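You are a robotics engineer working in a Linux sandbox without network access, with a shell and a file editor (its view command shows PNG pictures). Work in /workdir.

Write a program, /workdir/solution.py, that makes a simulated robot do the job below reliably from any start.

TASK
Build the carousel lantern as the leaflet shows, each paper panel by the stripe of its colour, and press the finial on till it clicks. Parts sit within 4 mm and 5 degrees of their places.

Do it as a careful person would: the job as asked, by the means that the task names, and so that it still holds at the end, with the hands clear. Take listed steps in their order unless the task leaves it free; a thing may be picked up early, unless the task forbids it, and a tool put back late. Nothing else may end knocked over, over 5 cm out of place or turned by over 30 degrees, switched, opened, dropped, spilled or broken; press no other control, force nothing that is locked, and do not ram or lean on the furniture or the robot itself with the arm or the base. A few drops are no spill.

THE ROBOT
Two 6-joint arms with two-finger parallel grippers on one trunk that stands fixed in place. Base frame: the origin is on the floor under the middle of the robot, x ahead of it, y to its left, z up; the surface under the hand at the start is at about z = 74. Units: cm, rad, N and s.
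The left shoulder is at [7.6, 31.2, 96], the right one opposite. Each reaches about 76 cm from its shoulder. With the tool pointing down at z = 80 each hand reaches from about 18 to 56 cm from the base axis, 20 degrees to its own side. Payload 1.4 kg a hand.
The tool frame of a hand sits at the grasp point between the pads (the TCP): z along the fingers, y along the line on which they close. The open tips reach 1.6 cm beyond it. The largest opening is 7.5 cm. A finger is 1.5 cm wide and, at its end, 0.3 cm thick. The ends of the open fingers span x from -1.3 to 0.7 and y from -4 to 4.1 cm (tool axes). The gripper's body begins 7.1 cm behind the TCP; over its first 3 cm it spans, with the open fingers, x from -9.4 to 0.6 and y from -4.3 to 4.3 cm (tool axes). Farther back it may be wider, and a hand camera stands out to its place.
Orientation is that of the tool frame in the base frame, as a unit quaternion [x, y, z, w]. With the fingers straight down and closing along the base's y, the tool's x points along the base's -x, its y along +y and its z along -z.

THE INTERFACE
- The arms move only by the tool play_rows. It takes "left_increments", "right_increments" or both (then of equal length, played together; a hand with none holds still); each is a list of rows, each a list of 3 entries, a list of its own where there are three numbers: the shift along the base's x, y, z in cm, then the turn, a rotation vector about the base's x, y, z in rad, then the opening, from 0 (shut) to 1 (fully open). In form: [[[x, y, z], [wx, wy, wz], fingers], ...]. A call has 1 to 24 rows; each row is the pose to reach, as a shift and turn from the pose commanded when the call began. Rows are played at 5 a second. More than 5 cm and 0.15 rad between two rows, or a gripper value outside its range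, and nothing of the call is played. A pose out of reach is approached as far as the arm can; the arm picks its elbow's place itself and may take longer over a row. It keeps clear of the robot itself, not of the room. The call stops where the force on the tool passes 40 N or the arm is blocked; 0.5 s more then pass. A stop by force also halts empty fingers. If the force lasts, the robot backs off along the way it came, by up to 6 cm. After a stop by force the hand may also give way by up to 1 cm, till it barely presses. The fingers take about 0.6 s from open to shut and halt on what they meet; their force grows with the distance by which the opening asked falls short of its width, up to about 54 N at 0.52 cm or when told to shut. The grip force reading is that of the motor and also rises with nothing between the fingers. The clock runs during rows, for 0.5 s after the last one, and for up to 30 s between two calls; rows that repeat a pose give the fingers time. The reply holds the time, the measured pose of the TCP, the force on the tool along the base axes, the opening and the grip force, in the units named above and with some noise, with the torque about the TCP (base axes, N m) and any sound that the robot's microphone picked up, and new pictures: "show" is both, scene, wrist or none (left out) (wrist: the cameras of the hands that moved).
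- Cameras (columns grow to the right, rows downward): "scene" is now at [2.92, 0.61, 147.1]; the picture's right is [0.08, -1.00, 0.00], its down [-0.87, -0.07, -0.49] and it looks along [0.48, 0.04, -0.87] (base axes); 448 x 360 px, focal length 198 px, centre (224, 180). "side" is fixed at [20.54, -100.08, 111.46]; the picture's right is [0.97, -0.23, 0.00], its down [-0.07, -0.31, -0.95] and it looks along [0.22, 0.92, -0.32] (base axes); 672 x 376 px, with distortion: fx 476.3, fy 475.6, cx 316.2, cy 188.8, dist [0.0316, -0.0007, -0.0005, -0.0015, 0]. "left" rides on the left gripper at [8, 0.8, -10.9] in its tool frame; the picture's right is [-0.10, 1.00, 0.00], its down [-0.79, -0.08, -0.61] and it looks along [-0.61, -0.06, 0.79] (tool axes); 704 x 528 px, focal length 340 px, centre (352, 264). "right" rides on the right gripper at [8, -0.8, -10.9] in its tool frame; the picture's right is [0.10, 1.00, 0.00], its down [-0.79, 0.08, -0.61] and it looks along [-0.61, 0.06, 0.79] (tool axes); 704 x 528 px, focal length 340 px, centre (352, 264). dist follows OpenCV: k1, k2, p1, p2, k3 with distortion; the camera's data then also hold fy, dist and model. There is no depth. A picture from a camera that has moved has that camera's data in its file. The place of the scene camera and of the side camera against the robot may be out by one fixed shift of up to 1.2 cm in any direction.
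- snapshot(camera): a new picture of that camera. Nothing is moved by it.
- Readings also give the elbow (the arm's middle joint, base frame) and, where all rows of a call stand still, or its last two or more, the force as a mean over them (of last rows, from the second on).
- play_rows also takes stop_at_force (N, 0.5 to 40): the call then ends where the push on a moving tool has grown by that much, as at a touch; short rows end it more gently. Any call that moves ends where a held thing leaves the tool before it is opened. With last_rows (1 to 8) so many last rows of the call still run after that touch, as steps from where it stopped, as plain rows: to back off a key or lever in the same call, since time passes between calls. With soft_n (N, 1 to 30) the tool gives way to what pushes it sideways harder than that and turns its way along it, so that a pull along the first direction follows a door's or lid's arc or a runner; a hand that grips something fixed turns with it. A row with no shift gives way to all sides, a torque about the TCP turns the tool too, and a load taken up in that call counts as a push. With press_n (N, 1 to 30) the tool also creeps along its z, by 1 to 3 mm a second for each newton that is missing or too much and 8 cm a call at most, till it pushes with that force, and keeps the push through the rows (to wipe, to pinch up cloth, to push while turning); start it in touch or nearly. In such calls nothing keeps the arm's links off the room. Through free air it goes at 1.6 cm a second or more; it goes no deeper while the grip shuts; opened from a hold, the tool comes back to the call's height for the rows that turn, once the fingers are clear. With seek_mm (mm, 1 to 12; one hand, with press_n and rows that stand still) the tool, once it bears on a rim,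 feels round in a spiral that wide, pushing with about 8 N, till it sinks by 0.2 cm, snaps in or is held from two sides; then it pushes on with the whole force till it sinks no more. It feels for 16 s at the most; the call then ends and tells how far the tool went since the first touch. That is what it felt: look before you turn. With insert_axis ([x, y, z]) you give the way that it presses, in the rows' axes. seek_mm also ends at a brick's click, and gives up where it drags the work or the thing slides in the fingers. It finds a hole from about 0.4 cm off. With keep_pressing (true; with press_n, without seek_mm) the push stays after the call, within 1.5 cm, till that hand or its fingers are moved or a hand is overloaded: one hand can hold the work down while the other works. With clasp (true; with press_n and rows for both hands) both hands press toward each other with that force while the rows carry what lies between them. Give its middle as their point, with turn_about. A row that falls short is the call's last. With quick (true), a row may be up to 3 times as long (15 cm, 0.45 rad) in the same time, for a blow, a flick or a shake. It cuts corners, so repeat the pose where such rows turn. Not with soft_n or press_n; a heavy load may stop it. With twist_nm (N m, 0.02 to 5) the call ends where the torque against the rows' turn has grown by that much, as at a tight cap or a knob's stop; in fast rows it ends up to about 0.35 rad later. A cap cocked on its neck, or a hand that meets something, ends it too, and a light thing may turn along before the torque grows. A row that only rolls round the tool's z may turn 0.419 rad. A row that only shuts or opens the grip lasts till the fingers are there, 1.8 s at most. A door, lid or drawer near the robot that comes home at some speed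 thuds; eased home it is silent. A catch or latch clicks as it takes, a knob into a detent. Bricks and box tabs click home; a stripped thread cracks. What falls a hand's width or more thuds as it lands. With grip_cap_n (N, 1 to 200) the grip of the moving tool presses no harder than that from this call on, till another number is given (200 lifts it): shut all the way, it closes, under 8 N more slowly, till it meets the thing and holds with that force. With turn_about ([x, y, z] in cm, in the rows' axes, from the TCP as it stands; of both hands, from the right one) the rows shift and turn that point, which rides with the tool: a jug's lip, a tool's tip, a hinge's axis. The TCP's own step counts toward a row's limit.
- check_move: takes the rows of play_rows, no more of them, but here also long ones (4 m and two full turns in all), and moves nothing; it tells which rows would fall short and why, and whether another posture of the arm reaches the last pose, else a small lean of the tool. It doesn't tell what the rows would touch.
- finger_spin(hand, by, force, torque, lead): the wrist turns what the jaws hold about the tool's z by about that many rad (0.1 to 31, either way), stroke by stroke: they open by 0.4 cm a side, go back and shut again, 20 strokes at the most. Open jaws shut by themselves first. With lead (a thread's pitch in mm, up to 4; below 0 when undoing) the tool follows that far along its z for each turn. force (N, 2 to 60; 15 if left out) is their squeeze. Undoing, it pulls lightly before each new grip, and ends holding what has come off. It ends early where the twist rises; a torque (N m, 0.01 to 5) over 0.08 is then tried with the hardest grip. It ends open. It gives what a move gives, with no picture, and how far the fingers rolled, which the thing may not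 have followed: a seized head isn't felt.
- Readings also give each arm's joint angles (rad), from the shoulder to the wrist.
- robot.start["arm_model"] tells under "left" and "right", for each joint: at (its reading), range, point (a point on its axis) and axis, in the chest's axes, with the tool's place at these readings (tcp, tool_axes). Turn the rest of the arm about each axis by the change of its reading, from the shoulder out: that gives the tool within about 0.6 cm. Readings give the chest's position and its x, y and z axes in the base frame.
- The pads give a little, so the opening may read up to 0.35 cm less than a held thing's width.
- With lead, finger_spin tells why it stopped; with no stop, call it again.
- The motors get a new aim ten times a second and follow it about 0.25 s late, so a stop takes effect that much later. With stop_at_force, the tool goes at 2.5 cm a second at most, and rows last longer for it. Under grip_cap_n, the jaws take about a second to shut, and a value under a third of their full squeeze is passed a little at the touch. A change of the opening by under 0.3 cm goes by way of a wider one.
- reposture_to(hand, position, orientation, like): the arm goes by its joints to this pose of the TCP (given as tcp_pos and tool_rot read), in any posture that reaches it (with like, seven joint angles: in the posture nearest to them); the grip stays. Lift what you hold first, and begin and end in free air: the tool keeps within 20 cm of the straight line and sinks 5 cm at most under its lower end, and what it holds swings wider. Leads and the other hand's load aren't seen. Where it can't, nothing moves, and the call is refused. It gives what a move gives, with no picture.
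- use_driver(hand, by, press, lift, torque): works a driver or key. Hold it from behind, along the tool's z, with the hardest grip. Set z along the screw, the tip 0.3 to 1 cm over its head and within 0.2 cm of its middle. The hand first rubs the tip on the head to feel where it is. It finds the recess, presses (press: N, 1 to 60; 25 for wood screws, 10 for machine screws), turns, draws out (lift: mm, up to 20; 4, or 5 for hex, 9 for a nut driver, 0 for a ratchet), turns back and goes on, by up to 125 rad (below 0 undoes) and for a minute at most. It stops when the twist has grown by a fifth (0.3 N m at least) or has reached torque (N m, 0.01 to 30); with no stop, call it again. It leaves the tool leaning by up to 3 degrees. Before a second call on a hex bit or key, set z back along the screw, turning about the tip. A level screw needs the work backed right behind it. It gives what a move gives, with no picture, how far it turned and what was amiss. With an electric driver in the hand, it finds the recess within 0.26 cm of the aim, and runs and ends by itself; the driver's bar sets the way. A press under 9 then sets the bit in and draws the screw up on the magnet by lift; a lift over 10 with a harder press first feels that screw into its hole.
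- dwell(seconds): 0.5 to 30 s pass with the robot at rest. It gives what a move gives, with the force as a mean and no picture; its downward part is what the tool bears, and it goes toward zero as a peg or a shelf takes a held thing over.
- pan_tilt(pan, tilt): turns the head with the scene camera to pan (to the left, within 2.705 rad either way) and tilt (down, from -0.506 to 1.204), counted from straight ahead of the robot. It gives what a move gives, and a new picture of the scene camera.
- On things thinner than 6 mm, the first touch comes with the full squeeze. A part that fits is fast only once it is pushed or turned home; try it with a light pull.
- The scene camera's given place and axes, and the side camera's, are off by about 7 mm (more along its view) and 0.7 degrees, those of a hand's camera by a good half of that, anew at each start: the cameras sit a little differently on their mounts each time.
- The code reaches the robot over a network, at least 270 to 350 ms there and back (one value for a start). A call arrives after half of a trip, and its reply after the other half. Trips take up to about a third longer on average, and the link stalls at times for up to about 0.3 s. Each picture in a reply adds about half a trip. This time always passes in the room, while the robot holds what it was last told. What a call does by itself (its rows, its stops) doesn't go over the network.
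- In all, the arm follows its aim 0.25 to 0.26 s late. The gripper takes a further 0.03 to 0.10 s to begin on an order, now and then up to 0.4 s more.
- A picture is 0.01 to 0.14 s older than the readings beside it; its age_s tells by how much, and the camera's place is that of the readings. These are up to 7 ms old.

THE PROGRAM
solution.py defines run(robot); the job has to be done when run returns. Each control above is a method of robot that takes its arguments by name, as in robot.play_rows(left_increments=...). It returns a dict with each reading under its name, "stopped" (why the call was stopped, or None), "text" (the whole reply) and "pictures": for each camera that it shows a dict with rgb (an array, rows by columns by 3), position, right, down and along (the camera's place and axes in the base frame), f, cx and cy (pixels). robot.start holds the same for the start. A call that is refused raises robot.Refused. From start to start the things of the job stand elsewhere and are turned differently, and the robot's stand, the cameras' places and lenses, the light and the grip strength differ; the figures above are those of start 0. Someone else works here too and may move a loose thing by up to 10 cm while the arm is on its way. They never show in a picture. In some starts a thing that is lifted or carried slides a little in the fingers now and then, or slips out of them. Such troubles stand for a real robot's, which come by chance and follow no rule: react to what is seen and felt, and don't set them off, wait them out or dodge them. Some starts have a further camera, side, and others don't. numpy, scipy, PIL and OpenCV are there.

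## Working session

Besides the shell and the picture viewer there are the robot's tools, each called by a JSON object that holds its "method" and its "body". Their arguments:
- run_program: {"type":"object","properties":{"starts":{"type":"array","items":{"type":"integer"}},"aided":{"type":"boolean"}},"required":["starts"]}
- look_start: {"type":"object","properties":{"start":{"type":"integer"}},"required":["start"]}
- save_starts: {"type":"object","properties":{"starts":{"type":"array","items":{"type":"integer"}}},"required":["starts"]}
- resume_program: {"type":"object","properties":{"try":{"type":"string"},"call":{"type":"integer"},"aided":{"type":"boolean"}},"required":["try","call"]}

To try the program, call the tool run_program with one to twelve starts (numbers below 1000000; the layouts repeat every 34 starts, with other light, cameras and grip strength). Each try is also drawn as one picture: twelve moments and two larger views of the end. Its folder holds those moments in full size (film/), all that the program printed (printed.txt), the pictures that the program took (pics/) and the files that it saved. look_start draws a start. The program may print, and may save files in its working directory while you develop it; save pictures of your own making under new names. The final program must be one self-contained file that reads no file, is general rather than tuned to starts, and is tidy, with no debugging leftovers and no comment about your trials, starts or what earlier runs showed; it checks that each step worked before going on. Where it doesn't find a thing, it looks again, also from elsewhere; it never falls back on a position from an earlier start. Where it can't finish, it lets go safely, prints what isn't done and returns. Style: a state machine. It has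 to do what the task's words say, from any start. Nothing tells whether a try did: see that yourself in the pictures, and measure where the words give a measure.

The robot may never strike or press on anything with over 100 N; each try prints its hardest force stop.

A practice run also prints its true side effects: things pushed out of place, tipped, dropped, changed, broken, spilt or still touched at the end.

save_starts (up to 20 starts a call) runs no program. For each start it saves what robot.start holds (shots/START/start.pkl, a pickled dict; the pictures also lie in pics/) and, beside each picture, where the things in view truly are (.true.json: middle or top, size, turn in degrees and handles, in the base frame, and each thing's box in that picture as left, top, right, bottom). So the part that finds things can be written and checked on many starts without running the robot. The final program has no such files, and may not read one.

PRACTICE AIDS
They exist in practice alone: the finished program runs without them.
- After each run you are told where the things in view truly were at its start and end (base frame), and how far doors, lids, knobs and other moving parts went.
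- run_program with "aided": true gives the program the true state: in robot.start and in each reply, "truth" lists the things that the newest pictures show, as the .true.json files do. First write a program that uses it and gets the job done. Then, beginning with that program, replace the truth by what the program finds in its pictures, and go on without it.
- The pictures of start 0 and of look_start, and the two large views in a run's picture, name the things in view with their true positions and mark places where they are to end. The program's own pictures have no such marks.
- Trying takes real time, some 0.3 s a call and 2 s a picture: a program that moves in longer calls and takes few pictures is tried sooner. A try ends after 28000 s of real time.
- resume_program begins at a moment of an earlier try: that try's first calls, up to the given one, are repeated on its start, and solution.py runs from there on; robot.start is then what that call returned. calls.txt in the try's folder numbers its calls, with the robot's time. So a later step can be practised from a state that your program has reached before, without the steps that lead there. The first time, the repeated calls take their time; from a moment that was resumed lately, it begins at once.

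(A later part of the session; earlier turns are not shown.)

```bash
cd /workdir; cat src/arm.py
```

```text
# ---------------------------------------------------------------- one arm

OPEN = 7.5
BACKLASH = np.array([3.6, 1.4, 0.4, 0.4, 1.9, 1.0]) * 1e-3
FRICTION = np.array([7.0, 21.0, 16.0, 14.0, 10.0, 9.0]) * 1e-3      # how far a joint trails its aim
DROOP = np.array([0.0, -3.0, -2.5, 0.0, 0.0, 0.0]) * 1e-3            # the aim at which a joint is unstrained
PULSE = np.array([16.0, 37.0, 27.0, 20.0, 20.5, 14.7]) * 1e-3       # the least pulse of the aim that moves a joint
PULSE_GAIN = np.array([0.62, 0.75, 0.7, 0.47, 0.5, 0.47])           # the share of the rest that the joint follows
SCATTER = np.array([1.8, 2.5, 2.7, 1.5, 1.1, 0.8]) * 1e-3           # how far it is off after a pulse
STIFFNESS = np.array([80.0, 80.0, 80.0, 10.0, 10.0, 10.0]) * 100    # N cm / rad
FEELERS = np.array([0.005, 1.0, 0.005, 1.0, 1.0, 0.005])           # how readily a joint is used for a touch
SAG = np.array([0.9, 1.1, 4.5, 13.0]) * 1e-3
SLACK = 2e-3
BENDING = np.array([3.0, 2.5, 2.0, 3.0, 5.0, 2.0]) * 1e-3


def finger_balls():
    """Balls that fill a finger whose pad is the plane y = 0."""
    rows = []
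    for z, radius in ((1.38, 0.22), (0.95, 0.22), (0.5, 0.25), (0.0, 0.25), (-0.5, 0.28), (-1.1, 0.35),
                      (-1.8, 0.5), (-2.7, 0.7), (-3.8, 0.95), (-5.0, 1.1), (-6.1, 1.15)):
        far = np.interp(z, (-5.1, -4.1, -1.8, 0.0, 1.6), (-9.5, -6.3, -3.2, -1.5, -0.6)) + radius
        count = int((0.7 - radius - far) / (1.5 * radius)) + 2
        rows += [(x, radius, z, radius) for x in np.linspace(far, 0.7 - radius, count)]
    return np.array(rows)


FINGER_BALLS = finger_balls()
PALM_BALLS = np.array([(x, y, -8.4, 1.5) for x in (-0.9, -3.2, -5.6, -7.9) for y in (-3.2, -1.1, 1.1, 3.2)]
                      + [(-0.1, y, -6.8, 0.85) for y in np.linspace(-3.6, 3.6, 9)]
                      + [(x, y, -7.1, 0.9) for x in (-1.6, -3.1, -4.6, -6.1, -7.6) for y in (-1.3, 0, 1.3)]
                      + [(-4.4, 0, -11.5, 3.2), (-4.4, 0, -14.5, 3.1), (-4.4, 0, -17.5, 3.1)]
                      + [(x, 0, -13.2 + 0.1 * x, 0.9) for x in (0.0, 1.7, 3.4, 5.1)])


def gravity_torques(hand, q):
    _, p, axes = chain(hand, q)
    centres = np.array([(p[1] + p[2]) / 2, (p[2] + p[3]) / 2, (p[3] + p[4]) / 2, p[4] - 5.3 * axes[5]])
    weights = np.array([1.5, 1.0, 0.45, 1.2]) * 0.0981
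    levers = [weights[j - 1:] @ (centres[j - 1:] - p[j]) for j in range(1, 5)]
    return np.array([lever[0] * axis[1] - lever[1] * axis[0] for lever, axis in zip(levers, axes[1:])])


def moved_balls(T, balls):
    return np.column_stack([apply(T, balls[:, :3]), balls[:, 3]])


class Arm:
    """What an arm's readings mean, and how to aim it so that it truly arrives."""

    def __init__(self, rig, hand):
        self.rig, self.world, self.hand = rig, rig.world, hand
        self.world.arms.append(self)
        self.mount = Body(self.world, hand + " mount")
        self.world.put(self.mount, pose(shoulder(hand)), [1.5, 1.5, 1.0, 0.007, 0.007, 0.0])
        self.slots = self.world.reserve(self, 22)
        self.errors = np.concatenate([np.zeros(6), SAG, BACKLASH, np.zeros(6)])
        sigma = np.concatenate([[0.025, 0.025, 0.025, 0.05, 0.04, 0.05], 0.4 * SAG + 4e-4,
                                0.25 * BACKLASH + 2e-4, [SLACK] * 6])
        self.world.covariance[self.slots, self.slots] = np.diag(sigma ** 2)
        self.camera = Body(self.world, hand + " camera")
        self.world.put(self.camera, camera_mount(hand), [0.25, 0.25, 0.6, 0.008, 0.008, 0.008], self)
        self.read = self.joints_in(rig.robot.start)
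        self.aim = self.read.copy()
        self.play, self.lean = np.zeros(6), np.zeros(6)
        self.trail, self.pulse = np.array([DROOP + FRICTION, DROOP - FRICTION]), np.array([PULSE, PULSE])
        self.grip, self.opening, self.held = OPEN, OPEN, None
        self.is_adrift = False      # the robot's aim is not quite known
        self.barred = []            # postures that the robot refuses, each with the other arm's if that is why
        self.refresh()
        self.world.measure(None, self, self.tool, np.diag([1.5, 1.5, 1.5, 0, 0, 0]), np.zeros(6))

    # ---- as a node of the world

    def basis(self, q, play):
        G = np.zeros((6, 22))
        G[:, :6] = G[:, 16:] = np.eye(6)
        G[1:5, 6:10] = np.diag(gravity_torques(self.hand, q))
        G[:, 10:16] = -np.diag(play)
        return G

    def refresh(self):
        G = self.basis(self.read, self.play)
        self.joints = self.read + G @ self.errors
        self.offset = self.mount.local @ pose(-shoulder(self.hand))
        self.tool, points, axes = self.chain(self.joints)
        self.twists = np.vstack([np.cross(points, axes).T, axes.T]) @ G

    def chain(self, q):
        T, points, axes = chain(self.hand, q)
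        return self.offset @ T, apply(self.offset, points), axes @ self.offset[:3, :3].T

    def tool_at(self, q):
        return self.offset @ forward(self.hand, q)

    def joints_for(self, tool):
        return inverse(self.hand, inv(self.offset) @ tool)

    def margin(self, q):
        """How much room the joints have in this true posture; negative when it is out of reach."""
        return -1.0 if q is None else joint_margin(q - self.joints + self.read)

    def pose(self):
        return self.tool

    def jacobian(self):
        J = self.mount.jacobian()
        J[:, self.slots] = self.twists
        return J

    def correct(self, step):
        self.errors += step[self.slots]
        self.refresh()

    def hand_balls(self, opening):
        fingers = [(FINGER_BALLS + [0, opening / 2, 0, 0]) * [1, side, 1, 1] for side in (-1, 1)]
        return np.vstack(fingers + [PALM_BALLS, [8.3, 0.8 * SIDE[self.hand], -12.2, 2.0]])

    def balls(self, q=None, local=None):
        """Balls that fill the arm, and those given in the tool's frame, with these joints."""
        T, p, axes = self.chain(self.joints if q is None else q)
        links = [(*(p[1] + share * (p[2] - p[1])), 4.5) for share in (0.5, 0.75, 1.0)]
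        links += [(*(p[3] + share * (p[2] + 5.0 * UP - p[3])), 4.2) for share in (0.0, 0.2, 0.4, 0.6, 0.8, 1.0)]
        links.append((*(p[4] + 7.0 * axes[4] + 0.3 * (p[3] - p[4])), 4.6))
        return np.vstack([moved_balls(T, self.hand_balls(self.opening) if local is None else local), links])

    # ---- readings

    def joints_in(self, reply):
        """The joints as read, from all that a reply tells of them."""
        q = joints_from_reading(self.hand, reply[self.hand + "_joint angles"])
        T = forward(self.hand, q)
        turn = Rotation.from_quat(reply[self.hand + "_tool_rot"]).as_matrix()
        miss = np.concatenate([reply[self.hand + "_tcp_pos"] - T[:3, 3], rotvec(turn @ T[:3, :3].T)])
        trust = np.repeat([1 / 0.015, 1 / 0.0014], 3)
        J = jacobian(self.hand, q) * trust[:, None]
        return q + np.linalg.solve(J.T @ J + np.eye(6) / 0.0012 ** 2, J.T @ (miss * trust))

    def note(self, read, play=None):
        """Takes in a new reading; what the model cannot explain fades as the arm moves on."""
        change = read - self.read
        self.play = np.clip(self.play + change / BACKLASH, -1, 1) if play is None else play
        keep = math.exp(-np.abs(change).max() / 0.3)
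        slack = slice(self.slots.stop - 6, self.slots.stop)
        P = self.world.covariance
        P[slack] *= keep
        P[:, slack] *= keep
        P[slack, slack] += np.diag((1 - keep ** 2) * SLACK ** 2 + np.minimum(0.15 * np.abs(change), 5e-4) ** 2)
        self.errors[16:] *= keep
        self.read = read
        self.refresh()

    def calm(self):
        """The aim that leaves all joints at rest where they are."""
        return self.read + self.trail.mean(0)

    # ---- moving

    def rows(self, aims):
        """The argument of a call whose rows aim at these joints."""
        start = forward(self.hand, self.aim)
        poses = [forward(self.hand, q) for q in aims]
        return {self.hand + "_increments": [[(T[:3, 3] - start[:3, 3]).tolist(), rotvec(T[:3, :3] @ start[:3, :3].T).tolist(),
                                             self.grip / OPEN] for T in poses]}

    def send(self, aims, **options):
        """Plays rows that aim at these joints; false if the arm was stopped or fell short."""
        for k in range(0, len(aims), 24):
            self.reply = self.rig.call("play_rows", **self.rows(aims[k:k + 24]), **options)
            self.aim = aims[k:k + 24][-1].copy()
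            if self.reply["stopped"] or "out of reach" in self.reply["text"]:
                self.note(self.joints_in(self.reply))
                for arm in self.rig.arms if self.reply["stopped"] else [self]:
                    arm.aim, arm.lean, arm.is_adrift = arm.read.copy(), np.zeros(6), True
                if not self.reply["stopped"]:
                    self.aim_anew()
                return False
        return True

    def aim_anew(self):
        """After a stop or a move that fell short, this sets the robot's aim to what it is thought to be."""
        T = forward(self.hand, self.aim)
        with contextlib.suppress(self.rig.robot.Refused):
            if self.is_adrift:
                self.rig.call("reposture_to", hand=self.hand, position=T[:3, 3].tolist(),
                              orientation=Rotation.from_matrix(T[:3, :3]).as_quat().tolist(),
                              like=list(self.reply[self.hand + "_joint angles"]))
                self.is_adrift = False

    def may_follow(self, path):
        """Asks the robot whether the arm would meet the robot itself on a path; such a posture is then barred."""
        some = np.unique(np.linspace(0, len(path) - 1, 24).round().astype(int))
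        aims = np.clip(self.lead(path)[0], JOINT_LOW + 0.003, JOINT_HIGH - 0.003)[some]
        with contextlib.suppress(self.rig.robot.Refused):
            clash = re.search(r"row (\d+): the arm would meet the (\w+)", self.rig.robot.check_move(**self.rows(aims))["text"])
            if clash:
                log('BARRED', clash[0], len(some))  #D
                theirs = self.rig.other(self).joints if clash[2] == "other" else None
                self.barred.append((path[some[min(int(clash[1]), len(some)) - 1]], theirs))
                return False
        return True

    def in_steps(self, aims):
        """The same aims, with rows put in between where one would be too long."""
        rows, last = [], self.aim
        for q in np.clip(aims, JOINT_LOW + 0.003, JOINT_HIGH - 0.003):
            A, B = forward(self.hand, last), forward(self.hand, q)
            count = int(max(distance(A, B) / 4.8, angle(A, B) / 0.144)) + 1
            rows += [last + (q - last) * (k + 1) / count for k in range(count)]
            last = q
        return rows

    def lead(self, path):
        """Aims that take the true joints along a path, each joint led by its friction.

        Also gives, for the path's end, each joint's play, the way it goes, and how far it has gone that way.
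        """
        aims, last, play, lean = [], self.joints, self.play, self.lean
        edge, stretch = last, np.zeros(6)
        for q in path:
            going = np.abs(q - edge) > 0.0015
            way = np.where(going, np.sign(q - edge), lean)
            stretch = np.where(way == lean, stretch, 0.0) + np.abs(q - last)
            edge, play, lean, last = np.where(going, q, edge), np.where(going, way, play), way, q
            aims.append(q - self.basis(q, play) @ self.errors + ((1 + np.outer([1, -1], lean)) * self.trail).mean(0))
        return aims, play, lean, stretch

    def follow(self, path, rest=1, free=True):
        """Takes the true joints along a path, a row for each point; where it is free, their friction is learnt."""
        aims, play, self.lean, stretch = self.lead(path)
        before = self.read
        if not self.send(self.in_steps(aims + [aims[-1]] * rest)):
            return False
        read = self.joints_in(self.reply)
        self.note(read, np.where(stretch > 0.012, play, np.clip(self.play + (read - before) / BACKLASH, -1, 1)))
        if free:
            which = (self.lean < 0).astype(int), np.arange(6)
            news = np.clip(self.aim - self.read - self.trail[which], -0.5 * FRICTION, 0.5 * FRICTION)
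            self.trail[which] += 0.2 * (stretch > 0.03) * news
        else:
            self.strained()
        return True

    def strained(self):
        """A push bends the arm in ways that its readings do not show."""
        slack = slice(self.slots.stop - 6, self.slots.stop)
        self.world.covariance[slack, slack] += np.diag(np.square(BENDING))

    def line(self, goals, step):
        """The joints along straight ways of the tool through these poses, or None if they leave the arm's reach."""
        path = []
        for start, goal in zip([self.tool] + goals, goals):
            count = int(max(distance(start, goal) / step, angle(start, goal) / (0.04 * step))) + 1
            path += [self.joints_for(between(start, goal, (k + 1) / count)) for k in range(count)]
        return path if min(map(self.margin, path)) > min(0.0, self.margin(self.joints) - 0.01) else None

    def glide(self, goals, step, free=True):
        path = self.line(goals, step)
        return path is not None and self.follow(path, free=free)

    def nudge(self, change):
        """Knocks some joints on by small steps, with one short pulse of their aims, and leaves all calm."""
        way = np.sign(change) * (np.abs(change) > 3e-4)
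        wanted = np.abs(way) * (change + BACKLASH * (way - self.play))
        which = (way < 0).astype(int), np.arange(6)
        calm, before = self.calm(), self.read
        self.lean = np.zeros(6)
        if not self.send(self.in_steps([calm, calm + way * self.pulse[which] + wanted / PULSE_GAIN, calm + wanted])):
            return False
        self.note(self.joints_in(self.reply))
        log('    nudge', wanted * 1e3, (self.read - before) * 1e3, self.pulse[which] * 1e3)  #D
        short = way * (wanted - self.read + before) / PULSE_GAIN
        self.pulse[which] = np.clip(self.pulse[which] + 0.4 * short, 0.55 * PULSE, 1.45 * PULSE)
        return True

    def levers(self, point):
        """How a frame that rides on the tool shifts and turns with each joint."""
        J = jacobian(self.hand, self.joints)
        J[:3] -= hat(self.tool[:3, :3] @ point[:3, 3]) @ J[3:]
        return J

    def fall(self, point):
        """The shift of such a frame when the shoulder alone lowers it by 1 cm."""
        J = self.levers(point)
        return -J[:3, 1] / J[2, 1]

    def miss(self, point, goal, tolerance, height=0.0):
        """How far such a frame is from its goal, and what each joint does about it, in tolerances.

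        With a height, it is to be so far up the arc on which the shoulder would lower it to the goal.
        """
        here, skew = self.tool @ point, np.eye(6)
        error = np.concatenate([goal[:3, 3] - here[:3, 3], rotvec(goal[:3, :3] @ here[:3, :3].T)])
        if height:
            error[:3] -= height * self.fall(point)
            skew[:2, 2] = self.fall(point)[:2]
        weigh = np.kron(np.eye(2), goal[:3, :3].T) @ skew / np.asarray(tolerance, float)[:, None]
        return weigh @ error, weigh @ self.levers(point)

    def is_at(self, *target):
        return np.abs(self.miss(*target)[0]).max() <= 1.0

    def settle(self, *target, tries=5):
        """Nudges the joints that help most until the frame is within the tolerance (in the goal's axes)."""
        for _ in range(tries):
            if self.is_at(*target):
                break
            error, J = self.miss(*target)
            options = []
            for used in list(itertools.product((0.0, 1.0), repeat=6))[1:]:
                A = J * used
                change = np.linalg.solve(A.T @ A + np.eye(6) / 0.03 ** 2, A.T @ error)
                change *= min(1.0, 0.03 / max(np.abs(change).max(), 1e-9))
                risk = np.square(A).sum(0) @ (SCATTER ** 2 + np.square(0.25 * change))
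                options.append((np.square(error - A @ change).sum() + risk, change))
            left, change = cheapest(options)
            if left > 0.85 * error @ error or not self.nudge(change):
                break
        return self.is_at(*target)

    def feel(self, point, shifts, step=0.2):
        """Takes such a frame through small shifts, mostly with the shoulder and the soft wrist, ready for a touch."""
        J, path, last = self.levers(point)[:3], [], np.zeros(3)
        steer = (J * FEELERS).T @ np.linalg.inv((J * FEELERS) @ J.T)
        for shift in shifts:
            for s in np.linspace(last, shift, int(np.linalg.norm(shift - last) / step) + 2)[1:]:
                path.append(self.joints + steer @ s)
            last = shift
        self.lean = np.zeros(6)
        return self.follow(path, free=False)

    def press(self, point, force):
        """Pushes such a frame down with about this force."""
        push = -force * self.levers(point)[2] / STIFFNESS
        if self.send(self.in_steps([self.calm() + push + FRICTION * np.sign(push) * [0, 1, 1, 0, 0, 0]] * 3)):
            self.note(self.joints_in(self.reply))
        self.strained()

    def relax(self):
        """Takes the strain off the joints, so that the hand will not jump when it lets go."""
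        self.lean = np.zeros(6)
        if self.send(self.in_steps([self.calm()])):
            self.note(self.joints_in(self.reply))

    def fingers(self, width, force=None):
        """Opens or shuts the grip to this width, with the arm at rest."""
        self.grip = min(width, OPEN)
        options = {} if force is None else {"grip_cap_n": force}
        if self.send([self.aim] * (4 if width == 0.0 else 2), **options):
            self.note(self.joints_in(self.reply))


class Rig:
    """The robot with its two arms and its cameras."""

    def __init__(self, robot):
        self.robot, self.world = robot, World()
        self.arms = [Arm(self, hand) for hand in HANDS]
        self.head = Body(self.world, "scene camera")
        self.has_clicked = False

    def listen(self, reply):
        sounds = [line for line in reply["text"].splitlines() if line.startswith("heard")]
        self.has_clicked |= any("snap" in sound or "click" in sound for sound in sounds)
        return reply

    def call(self, name, **arguments):
        reply = self.listen(getattr(self.robot, name)(**arguments))
        for arm in self.arms:
            arm.opening = float(reply[arm.hand + "_opening"])
            if arm.hand + "_increments" not in arguments:
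                read = arm.joints_in(reply)
                if distance(forward(arm.hand, read), forward(arm.hand, arm.read)) > 0.06:
                    arm.note(read)
        return reply

    def other(self, arm):
        return self.arms[1 - self.arms.index(arm)]

    def look(self, arm):
        data = self.listen(self.robot.snapshot(camera=arm.hand))["pictures"][arm.hand]
        read = inverse(arm.hand, camera_pose(data) @ inv(camera_mount(arm.hand)))
        if read is not None and np.abs(read - arm.read).max() < 0.05:
            arm.note(read)
        rail = [(0.3, y, z) for y in np.linspace(-3, 3, 13) for z in (-7.6, -8.2, -8.8)]
        return Picture(self.world, arm.camera, data, apply(arm.tool, rail))

    def look_from_above(self):
        data = self.robot.snapshot(camera="scene")["pictures"]["scene"]
        self.world.put(self.head, camera_pose(data), [0.5, 0.5, 0.8, 0.012, 0.012, 0.012])
        slab = [(x, y, 86.0) for x in range(6, 15, 2) for y in range(-16, 17, 4)]
        return Picture(self.world, self.head, data, np.array(slab))
```

```bash
cd /workdir; grep -n -E "red|TROUBLE" runs/017_start40/log.txt | grep -E "==|TROUBLE" | head -60; ls runs/017_start40 | head -20
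```

```text
274: 235 TROUBLE Changed('the tea light 2 has slid in the fingers')
952: 850 == TAKE red panel cpu 150.69
970: 878 == BRING red panel cpu 152.16
985: 898 == FIT red panel cpu 154.50
1010: 911 == FIT red panel cpu 155.61
1065: 949 TROUBLE Trouble('the red panel cannot be moved on')
1066: 949 == RECOVER red panel cpu 158.49
1067: 949 TROUBLE Trouble('the red panel cannot be moved on')
1068: 949 == RECOVER red panel cpu 158.49
1069: 949 TROUBLE Trouble('the red panel cannot be moved on')
1070: 949 == RECOVER red panel cpu 158.49
1071: 949 TROUBLE Trouble('the red panel cannot be moved on')
1072: 949 == RECOVER red panel cpu 158.50
1073: 949 TROUBLE Trouble('the red panel cannot be moved on')
1074: 949 == RECOVER red panel cpu 158.50
1075: 949 TROUBLE Trouble('the red panel cannot be moved on')
1076: 949 == RECOVER red panel cpu 158.50
1077: 949 TROUBLE Trouble('the red panel cannot be moved on')
1078: 949 == GIVE_UP red panel cpu 158.50
1109:1005 TROUBLE Trouble('the fingers have missed the blue panel')
1120:1016 TROUBLE Changed('the rack has moved')
1268:1133 TROUBLE Trouble('the blue panel does not sit right')
1308:1168 TROUBLE Changed('the yellow panel has slid in the fingers')
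1319:1173 TROUBLE Changed('the base has moved')
1351:1214 TROUBLE Trouble('the fingers have missed the yellow panel')
1368:1237 TROUBLE Trouble('the fingers have missed the yellow panel')
1386:1257 TROUBLE Trouble('the fingers have missed the yellow panel')
1403:1280 TROUBLE Trouble('the fingers have missed the yellow panel')
1418:1296 TROUBLE Trouble('the fingers have missed the yellow panel')
1434:1317 TROUBLE Trouble('the fingers have missed the yellow panel')
1445:1322 TROUBLE Trouble('no hand can bring the blue panel to its place')
1480:1367 TROUBLE Trouble('no hand can bring the blue panel to its place')
1498:1373 TROUBLE Trouble('no hand can bring the blue panel to its place')
1516:1378 TROUBLE Trouble('no hand can bring the blue panel to its place')
1534:1385 TROUBLE Trouble('no hand can bring the blue panel to its place')
calls.txt
film
film.png
log.txt
p001.pkl
p002.pkl
p003.pkl
p004.pkl
p005.pkl
p006.pkl
p007.pkl
p008.pkl
p009.pkl
p010.pkl
p011.pkl
p012.pkl
p013.pkl
p014.pkl
p015.pkl
p016.pkl
```

```bash
cd /workdir; sed -n 945,1125p runs/017_start40/log.txt | cut -c1-230
```

```text
 850     see green panel 0.70 chi 0 len 265 sh 0.37 far 0.5 mm[-0.4 0.0 0.1] deg[-0.1 0.0 0.3]
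 850   PIC 203 right call 490
 850     see base 0.91 chi 0 len 920 sh 0.48 far 0.4 mm[0.0 -0.0 0.1] deg[0.0 0.0 0.0]
 850     see green panel 0.98 chi 8 len 307 sh 0.37 far 1.8 mm[-0.2 -0.9 -0.5] deg[-0.0 0.0 0.0]
 850 >> CHECK green panel True mm[0.1 -0.2 0.0] deg[-0.1 0.0 0.4]
 850 == CHOOSE green panel cpu 150.24
 850 pick red panel 9.20 left
 850 == TAKE red panel cpu 150.69
 854   path left 3 gap 1.82 from 2.25
 864   PIC 204 left call 495
 864     see rack 0.89 chi 0 len 1647 sh 0.63 far 1.1 mm[-0.8 0.1 -0.9] deg[0.1 0.2 -0.0]
 867   PIC 205 left call 497
 867     see rack 0.63 chi 1 len 554 sh 0.17 far 2.2 mm[-1.9 -1.8 -1.2] deg[-0.1 0.3 -0.1]
 867     see red panel 0.80 chi 5 len 310 sh 0.59 far 1.8 mm[-0.6 1.0 0.4] deg[-0.1 1.8 0.2]
 870   PIC 206 left call 499
 870     see rack 0.52 chi 1 len 619 sh 0.17 far 0.7 mm[-0.7 0.2 -0.5] deg[-0.0 0.1 0.1]
 870     MISS red panel 0.53 chi 26 len 247 sh 0.53 far 2.0 
 873     nudge [ 7.7 -0.   0.  -0.  -8.3 -5.4] [ 7.  -2.5  2.4 -3.4 -9.3 -3.2] [16.  35.7 27.  11.  23.5 14.1]
 873 set mm[0.4 -0.5 -0.7] deg[-0.2 0.6 0.0]
 875 grip red panel 0.31 55.90
 875   PIC 207 left call 502
 875     see red panel 0.45 chi 1 len 187 sh 0.37 far 0.8 mm[-0.7 -0.2 0.7] deg[-0.1 0.5 0.2]
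 878   PIC 208 left call 504
 878     see red panel 0.49 chi 0 len 206 sh 0.38 far 1.0 mm[-1.5 0.3 0.1] deg[0.1 0.5 0.1]
 878 held mm[1.4 -0.4 -0.3] deg[0.5 0.6 -0.4]
 878 == BRING red panel cpu 152.16
 878 way 4.05 4.05 1 slack 0.00
 878   path left 4 gap 0.67 from 1.25
 888   PIC 209 left call 508
 888     see base 0.92 chi 1 len 944 sh 0.29 far 0.6 mm[0.2 -0.4 -0.1] deg[-0.0 -0.1 -0.0]
 894   PIC 210 left call 510
 894     see base 0.97 chi 0 len 291 sh 0.06 far 0.6 mm[0.2 0.1 0.6] deg[0.0 0.0 -0.0]
 894     see red panel 0.54 chi 6 len 153 sh 0.36 far 2.3 mm[1.9 -0.1 0.1] deg[0.1 -0.8 -0.7]
 894   path right 2 gap 4.25 from 2.73
 898   PIC 211 right call 513
 898     see base 0.91 chi 0 len 485 sh 0.20 far 1.1 mm[-0.3 1.8 -0.1] deg[0.2 0.0 -0.1]
 898     see red panel 0.99 chi 4 len 1125 sh 0.92 far 1.9 mm[-1.3 -1.5 0.9] deg[0.3 0.4 -0.0]
 898   PIC 212 left call 514
 898     see base 0.93 chi 1 len 293 sh 0.06 far 1.2 mm[-1.0 0.1 0.5] deg[0.1 0.1 0.0]
 898     see red panel 0.55 chi 3 len 159 sh 0.36 far 0.6 mm[0.2 0.0 -0.0] deg[-0.0 -0.1 -0.1]
 898 == FIT red panel cpu 154.50
 901   PIC 213 right call 516
 901     see base 0.91 chi 1 len 456 sh 0.19 far 0.4 mm[0.1 -0.4 0.0] deg[-0.0 -0.0 0.0]
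 901     see red panel 0.96 chi 6 len 1153 sh 0.93 far 1.3 mm[-0.9 0.0 -0.5] deg[-0.2 0.2 0.0]
 901   PIC 214 left call 517
 901     see base 0.90 chi 2 len 379 sh 0.08 far 1.0 mm[-1.1 -0.2 -0.0] deg[0.0 0.1 0.1]
 901     see red panel 0.55 chi 5 len 186 sh 0.37 far 0.4 mm[0.1 -0.0 0.1] deg[-0.0 -0.0 -0.0]
 901   vague 0.33
 901   lined [-0.7 -1.1  3.3] [ 0.5  0.4 -0. ]
 904     nudge [ 0.  -9.8  0.  -0.   6.1 -0. ] [ -0.6 -20.5  23.  -12.8   6.6   0.8] [16.4 43.5 27.  11.  17.2 18.3]
 904   PIC 215 right call 519
 904     see base 0.77 chi 1 len 483 sh 0.21 far 0.4 mm[0.1 0.1 -0.0] deg[0.0 -0.0 0.0]
 904     see red panel 0.95 chi 5 len 1130 sh 0.92 far 1.4 mm[-0.8 -0.3 0.7] deg[-0.0 0.2 0.1]
 904   PIC 216 left call 520
 904     see base 0.91 chi 3 len 337 sh 0.07 far 1.3 mm[-0.8 -0.6 -0.0] deg[-0.0 0.0 0.1]
 904     see red panel 0.57 chi 3 len 179 sh 0.37 far 0.3 mm[0.1 -0.0 0.0] deg[-0.0 -0.0 -0.0]
 904   vague 0.33
 904   lined [-0.3 -0.5 -1.8] [ 0.4 -0.2 -0.1]
 908   PIC 217 right call 522
 908     see base 0.91 chi 11 len 453 sh 0.19 far 1.5 mm[0.4 0.7 -0.1] deg[0.1 -0.0 0.0]
 908     see red panel 0.97 chi 1 len 1123 sh 0.91 far 1.2 mm[-2.0 -0.5 1.1] deg[-0.0 0.4 0.2]
 908   PIC 218 left call 523
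 908     see base 0.92 chi 5 len 366 sh 0.07 far 1.9 mm[-1.9 0.1 -0.4] deg[-0.0 0.2 0.1]
 908     see red panel 0.53 chi 3 len 180 sh 0.38 far 0.4 mm[0.1 0.0 0.0] deg[0.0 -0.0 -0.0]
 908 >> FIT plain red panel mm[-3.9 2.3 1.5] deg[-0.6 0.0 0.1] [ 0.5 13.2]
 911 == FIT red panel cpu 155.61
 913   PIC 219 right call 526
 913     see base 0.77 chi 1 len 462 sh 0.20 far 0.7 mm[0.2 -0.3 -0.1] deg[0.0 -0.0 0.0]
 913     see red panel 0.97 chi 0 len 1154 sh 0.93 far 1.1 mm[-1.4 -0.6 -1.3] deg[-0.1 0.2 0.2]
 913   PIC 220 left call 527
 913     see base 0.98 chi 3 len 380 sh 0.08 far 1.7 mm[-2.0 -0.7 0.4] deg[0.0 0.2 0.2]
 913     see red panel 0.56 chi 5 len 165 sh 0.37 far 1.3 mm[1.0 0.0 0.1] deg[-0.0 -0.3 -0.1]
 913   vague 0.40
 913   path right 2 gap 4.25 from 4.23
 917   PIC 221 right call 530
 917     see base 0.88 chi 1 len 454 sh 0.20 far 0.9 mm[0.1 -0.3 -0.0] deg[-0.1 -0.0 -0.0]
 917     see red panel 0.96 chi 11 len 1147 sh 0.92 far 1.6 mm[-0.9 -0.3 0.1] deg[-0.2 0.2 0.1]
 917   PIC 222 left call 531
 917     see base 0.97 chi 2 len 376 sh 0.08 far 1.0 mm[-0.8 -0.3 0.1] deg[0.0 0.1 0.0]
 917     see red panel 0.58 chi 1 len 180 sh 0.38 far 0.4 mm[0.1 -0.0 0.0] deg[-0.0 -0.0 -0.0]
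 917   vague again 0.33
 917   lined [-1.6  0.6  3.1] [0.4 0.5 0.1]
 920     nudge [-0.  -8.1  0.  -5.3  0.  -3.2] [ -1.9 -10.7 -16.4  -5.7   2.8  -4.1] [16.4 37.8 27.  22.8 16.8 16. ]
 921     nudge [-0.  11.4  9.8  5.6 -0.   4.6] [-2.5  8.3 -8.8 17.3  0.3  3.7] [16.4 35.7 27.  11.  16.8 18.3]
 923     nudge [ 0.   9.8  0.  -0.  -0.   1. ] [  1.1  19.6 -50.4  27.4  -0.    1.3] [16.4 37.3 37.6 11.  16.8 19.1]
 925     nudge [-0.  12.1  8.5 -0.  -0.  -0. ] [  1.1  24.6 -22.9  17.6  -0.1  -0.5] [16.4 32.1 37.6 11.  16.8 18.8]
 926     nudge [-0.   3.7  0.  -0.  -0.   3.6] [  0.    4.6 -48.8  15.7  -0.2   2.4] [16.4 25.4 39.1 11.  16.8 18.8]
 926   PIC 223 right call 537
 926     see base 0.93 chi 1 len 488 sh 0.20 far 0.5 mm[0.2 0.0 -0.1] deg[0.0 -0.0 0.0]
 926     see red panel 0.98 chi 4 len 1059 sh 0.88 far 1.2 mm[-0.6 -0.8 1.4] deg[-0.0 0.1 0.1]
 926   PIC 224 left call 538
 926     see base 0.88 chi 1 len 299 sh 0.06 far 1.2 mm[-0.4 0.7 0.6] deg[0.1 0.1 -0.0]
 926     see red panel 0.56 chi 2 len 179 sh 0.38 far 0.6 mm[0.1 0.0 -0.0] deg[-0.0 -0.1 -0.0]
 926   vague 0.39
 926   lined [-0.   0.9 -3.5] [ 0.7  1.  -0.2]
 929     nudge [-0.   6.5  0.  -0.  -5.1 -6.1] [ -0.9   2.1 -16.5   1.7  -4.   -5.8] [16.4 24.9 39.1 11.  22.7 15.2]
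 931     nudge [-0.   6.9 12.5 -0.   0.   3.7] [  0.3  11.2 -29.5  16.6   0.5   2.1] [16.4 27.2 39.1 11.  16.8 19.8]
 932     nudge [-0.   9.3 14.7 -0.   0.   2. ] [-0.9 13.6 -0.1 12.1 -0.5  1.2] [16.4 24.9 39.1 11.  16.8 21.1]
 934     nudge [-0.   2.8  0.  -4.2  0.  -0. ] [-1.6  3.1  0.3 -6.6  1.3  0.3] [16.4 22.6 39.1 22.5 16.8 21.3]
 935     nudge [ 0.  -0.   0.   0.   0.   4.8] [ -0.1  11.7 -40.1  13.9  -0.1   5.4] [16.4 22.5 39.1 11.  16.8 21.3]
 935   PIC 225 right call 544
 935     see base 0.88 chi 2 len 467 sh 0.19 far 0.6 mm[0.3 -0.0 -0.1] deg[-0.0 -0.0 0.0]
 935     see red panel 0.95 chi 95 len 1200 sh 0.96 far 2.0 mm[3.5 -3.1 -9.8] deg[-1.1 -1.1 0.3]
 935   PIC 226 left call 545
 935     see base 0.93 chi 0 len 358 sh 0.07 far 0.8 mm[-0.5 -0.2 0.6] deg[0.0 0.0 0.1]
 935     see red panel 0.41 chi 12 len 210 sh 0.39 far 2.3 mm[-1.9 -0.1 1.3] deg[0.1 0.3 -0.3]
 935   vague 0.40
 935   lined [-1.9  1.9 11.7] [ 2.1  3.1 -0. ]
 938     nudge [ -0.  -16.8 -15.2  -0.   -3.3  -2.1] [ -0.6 -15.4 -25.8  16.5  -5.5  -2.9] [16.4 36.4 27.  11.  23.6 15.5]
 940     nudge [  0.    9.2   0.  -11.8   6.7   0. ] [  0.3   5.9 -30.2 -13.5   9.5  -0. ] [16.4 22.5 39.1 20.4 16.8 20.9]
 942     nudge [-0.   9.2 14.1 11.3 -8.4  4.2] [  0.9  52.4 -41.5  53.8 -10.6   7.3] [16.4 24.2 39.1 11.  21.9 20.9]
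 943     nudge [ -0.  -14.4  -7.9  -8.6   7.   -5.3] [ -1.3 -14.9 -38.7  -5.5   6.3  -9. ] [16.4 37.1 20.9 19.  14.6 14.7]
 945     nudge [ 0.  15.5 11.6  7.9 -0.   6.4] [ 0.8  1.1 48.2  2.3  0.1 10.9] [16.4 20.4 39.1 11.  15.2 18.3]
 949   PIC 227 right call 552
 949     see base 0.93 chi 4 len 407 sh 0.15 far 1.1 mm[0.3 -0.4 0.1] deg[-0.0 -0.0 0.0]
 949     see red panel 0.97 chi 39 len 1168 sh 0.92 far 3.9 mm[-2.0 -0.2 8.5] deg[-0.5 1.1 0.2]
 949   PIC 228 left call 553
 949     see base 0.65 chi 6 len 297 sh 0.06 far 2.8 mm[-3.5 1.5 -0.6] deg[0.0 0.5 0.1]
 949     see red panel 0.46 chi 11 len 194 sh 0.39 far 2.0 mm[1.3 0.1 -0.0] deg[-0.0 -0.1 -0.2]
 949 >> FIT rock red panel mm[1.8 -2.2 -0.2] deg[-2.7 -2.6 0.1] [ 0.3 13.3]
 949 TROUBLE Trouble('the red panel cannot be moved on')
 949 == RECOVER red panel cpu 158.49
 949 TROUBLE Trouble('the red panel cannot be moved on')
 949 == RECOVER red panel cpu 158.49
 949 TROUBLE Trouble('the red panel cannot be moved on')
 949 == RECOVER red panel cpu 158.49
 949 TROUBLE Trouble('the red panel cannot be moved on')
 949 == RECOVER red panel cpu 158.50
 949 TROUBLE Trouble('the red panel cannot be moved on')
 949 == RECOVER red panel cpu 158.50
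 949 TROUBLE Trouble('the red panel cannot be moved on')
 949 == RECOVER red panel cpu 158.50
 949 TROUBLE Trouble('the red panel cannot be moved on')
 949 == GIVE_UP red panel cpu 158.50
 949   path left 3 gap 1.14 from -9.00
 963   PIC 229 left call 557
 963     MISS rack 0.28 chi 12 len 1587 sh 0.54 far 1.3 
 963     guess rack []
 968   PIC 230 left call 559
 968     MISS red panel 0.32 chi 51 len 172 sh 0.36 far 2.6 
 968     regain red panel 0.70 248.83 0.45 57
 972     nudge [-0.  -0.   0.  -6.8  6.6 -0. ] [ -1.5  -4.4   9.3 -16.7   1.7  -1.1] [16.4 28.  18.2 21.6 15.2 14.4]
 974     nudge [-0.   0.  -0.   0.   5.7 -7.1] [-0.  -0.   0.1  0.1  2.6 -6.7] [16.4 28.  18.2 15.8 19.1 11.6]
 981 SKIP red panel
 981 == CHOOSE None cpu 162.93
 981 pick blue panel 10.87 left
 981 == TAKE blue panel cpu 163.73
 984   path left 3 gap 2.26 from 1.70
 992   PIC 231 left call 570
 992     MISS rack 0.19 chi 3 len 1466 sh 0.70 far 0.8 
 992     guess rack []
 995   PIC 232 left call 572
 995     MISS rack 0.23 chi 3 len 1152 sh 0.57 far 0.9 
 995     guess rack []
 995     see blue panel 0.52 chi 12 len 386 sh 0.85 far 4.8 mm[-2.5 -1.7 -0.7] deg[0.1 1.6 -3.3]
 998   PIC 233 left call 574
 998     MISS rack 0.26 chi 5 len 894 sh 0.46 far 0.9 
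 998     guess rack []
 998     MISS blue panel 0.49 chi 38 len 406 sh 0.86 far 2.3 
1000     nudge [  7.5  -0.    0.    8.4 -16.2   0. ] [  7.9  -4.7   8.7  11.5 -17.    1.3] [16.4 28.  18.2 15.8 20.1 14.4]
1002     nudge [ -0.    0.   -0.  -10.4   5.6  -5. ] [  0.5  -0.7   0.1 -15.2   4.8  -5.6] [16.2 28.  18.2 13.2 21.6 12. ]
1003     nudge [-0.   0.  -0.   5.  -7.4  0. ] [ 0.4  0.4 -0.1  1.1 -7.4 -0.3] [16.2 28.  18.2 13.2 19.5 14.4]
1003 set mm[-0.4 0.6 0.2] deg[0.0 -1.3 -0.3]
1005 grip blue panel 0.00 43.30
1005 TROUBLE Trouble('the fingers have missed the blue panel')
1005 == RECOVER blue panel cpu 165.01
1010 == CHOOSE blue panel cpu 165.03
1010 pick blue panel 9.23 left
1010 == TAKE blue panel cpu 165.74
1012   path left 3 gap 1.83 from 2.34
1016   PIC 234 left call 585
1016     MISS rack 0.12 chi 2 len 1157 sh 0.44 far 1.1 
1016     guess rack [(0.28, 44.0, 38.0), (0.26, 47.0, 35.0), (0.25, 45.0, 29.0)]
1016       try [43.6 37.8 74.8] 0.00 0.74 0.12
1016     FOUND rack 0.74 -0.12 True mm[435.6 371.1 748.0] deg[0.0 -0.0 1.2]
1016 TROUBLE Changed('the rack has moved')
1016 == RECOVER blue panel cpu 166.93
1016 == CHOOSE blue panel cpu 166.93
1016 pick blue panel 2.46 left
1016 == TAKE blue panel cpu 167.21
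1016   path left 2 gap 1.83 from 2.89
```

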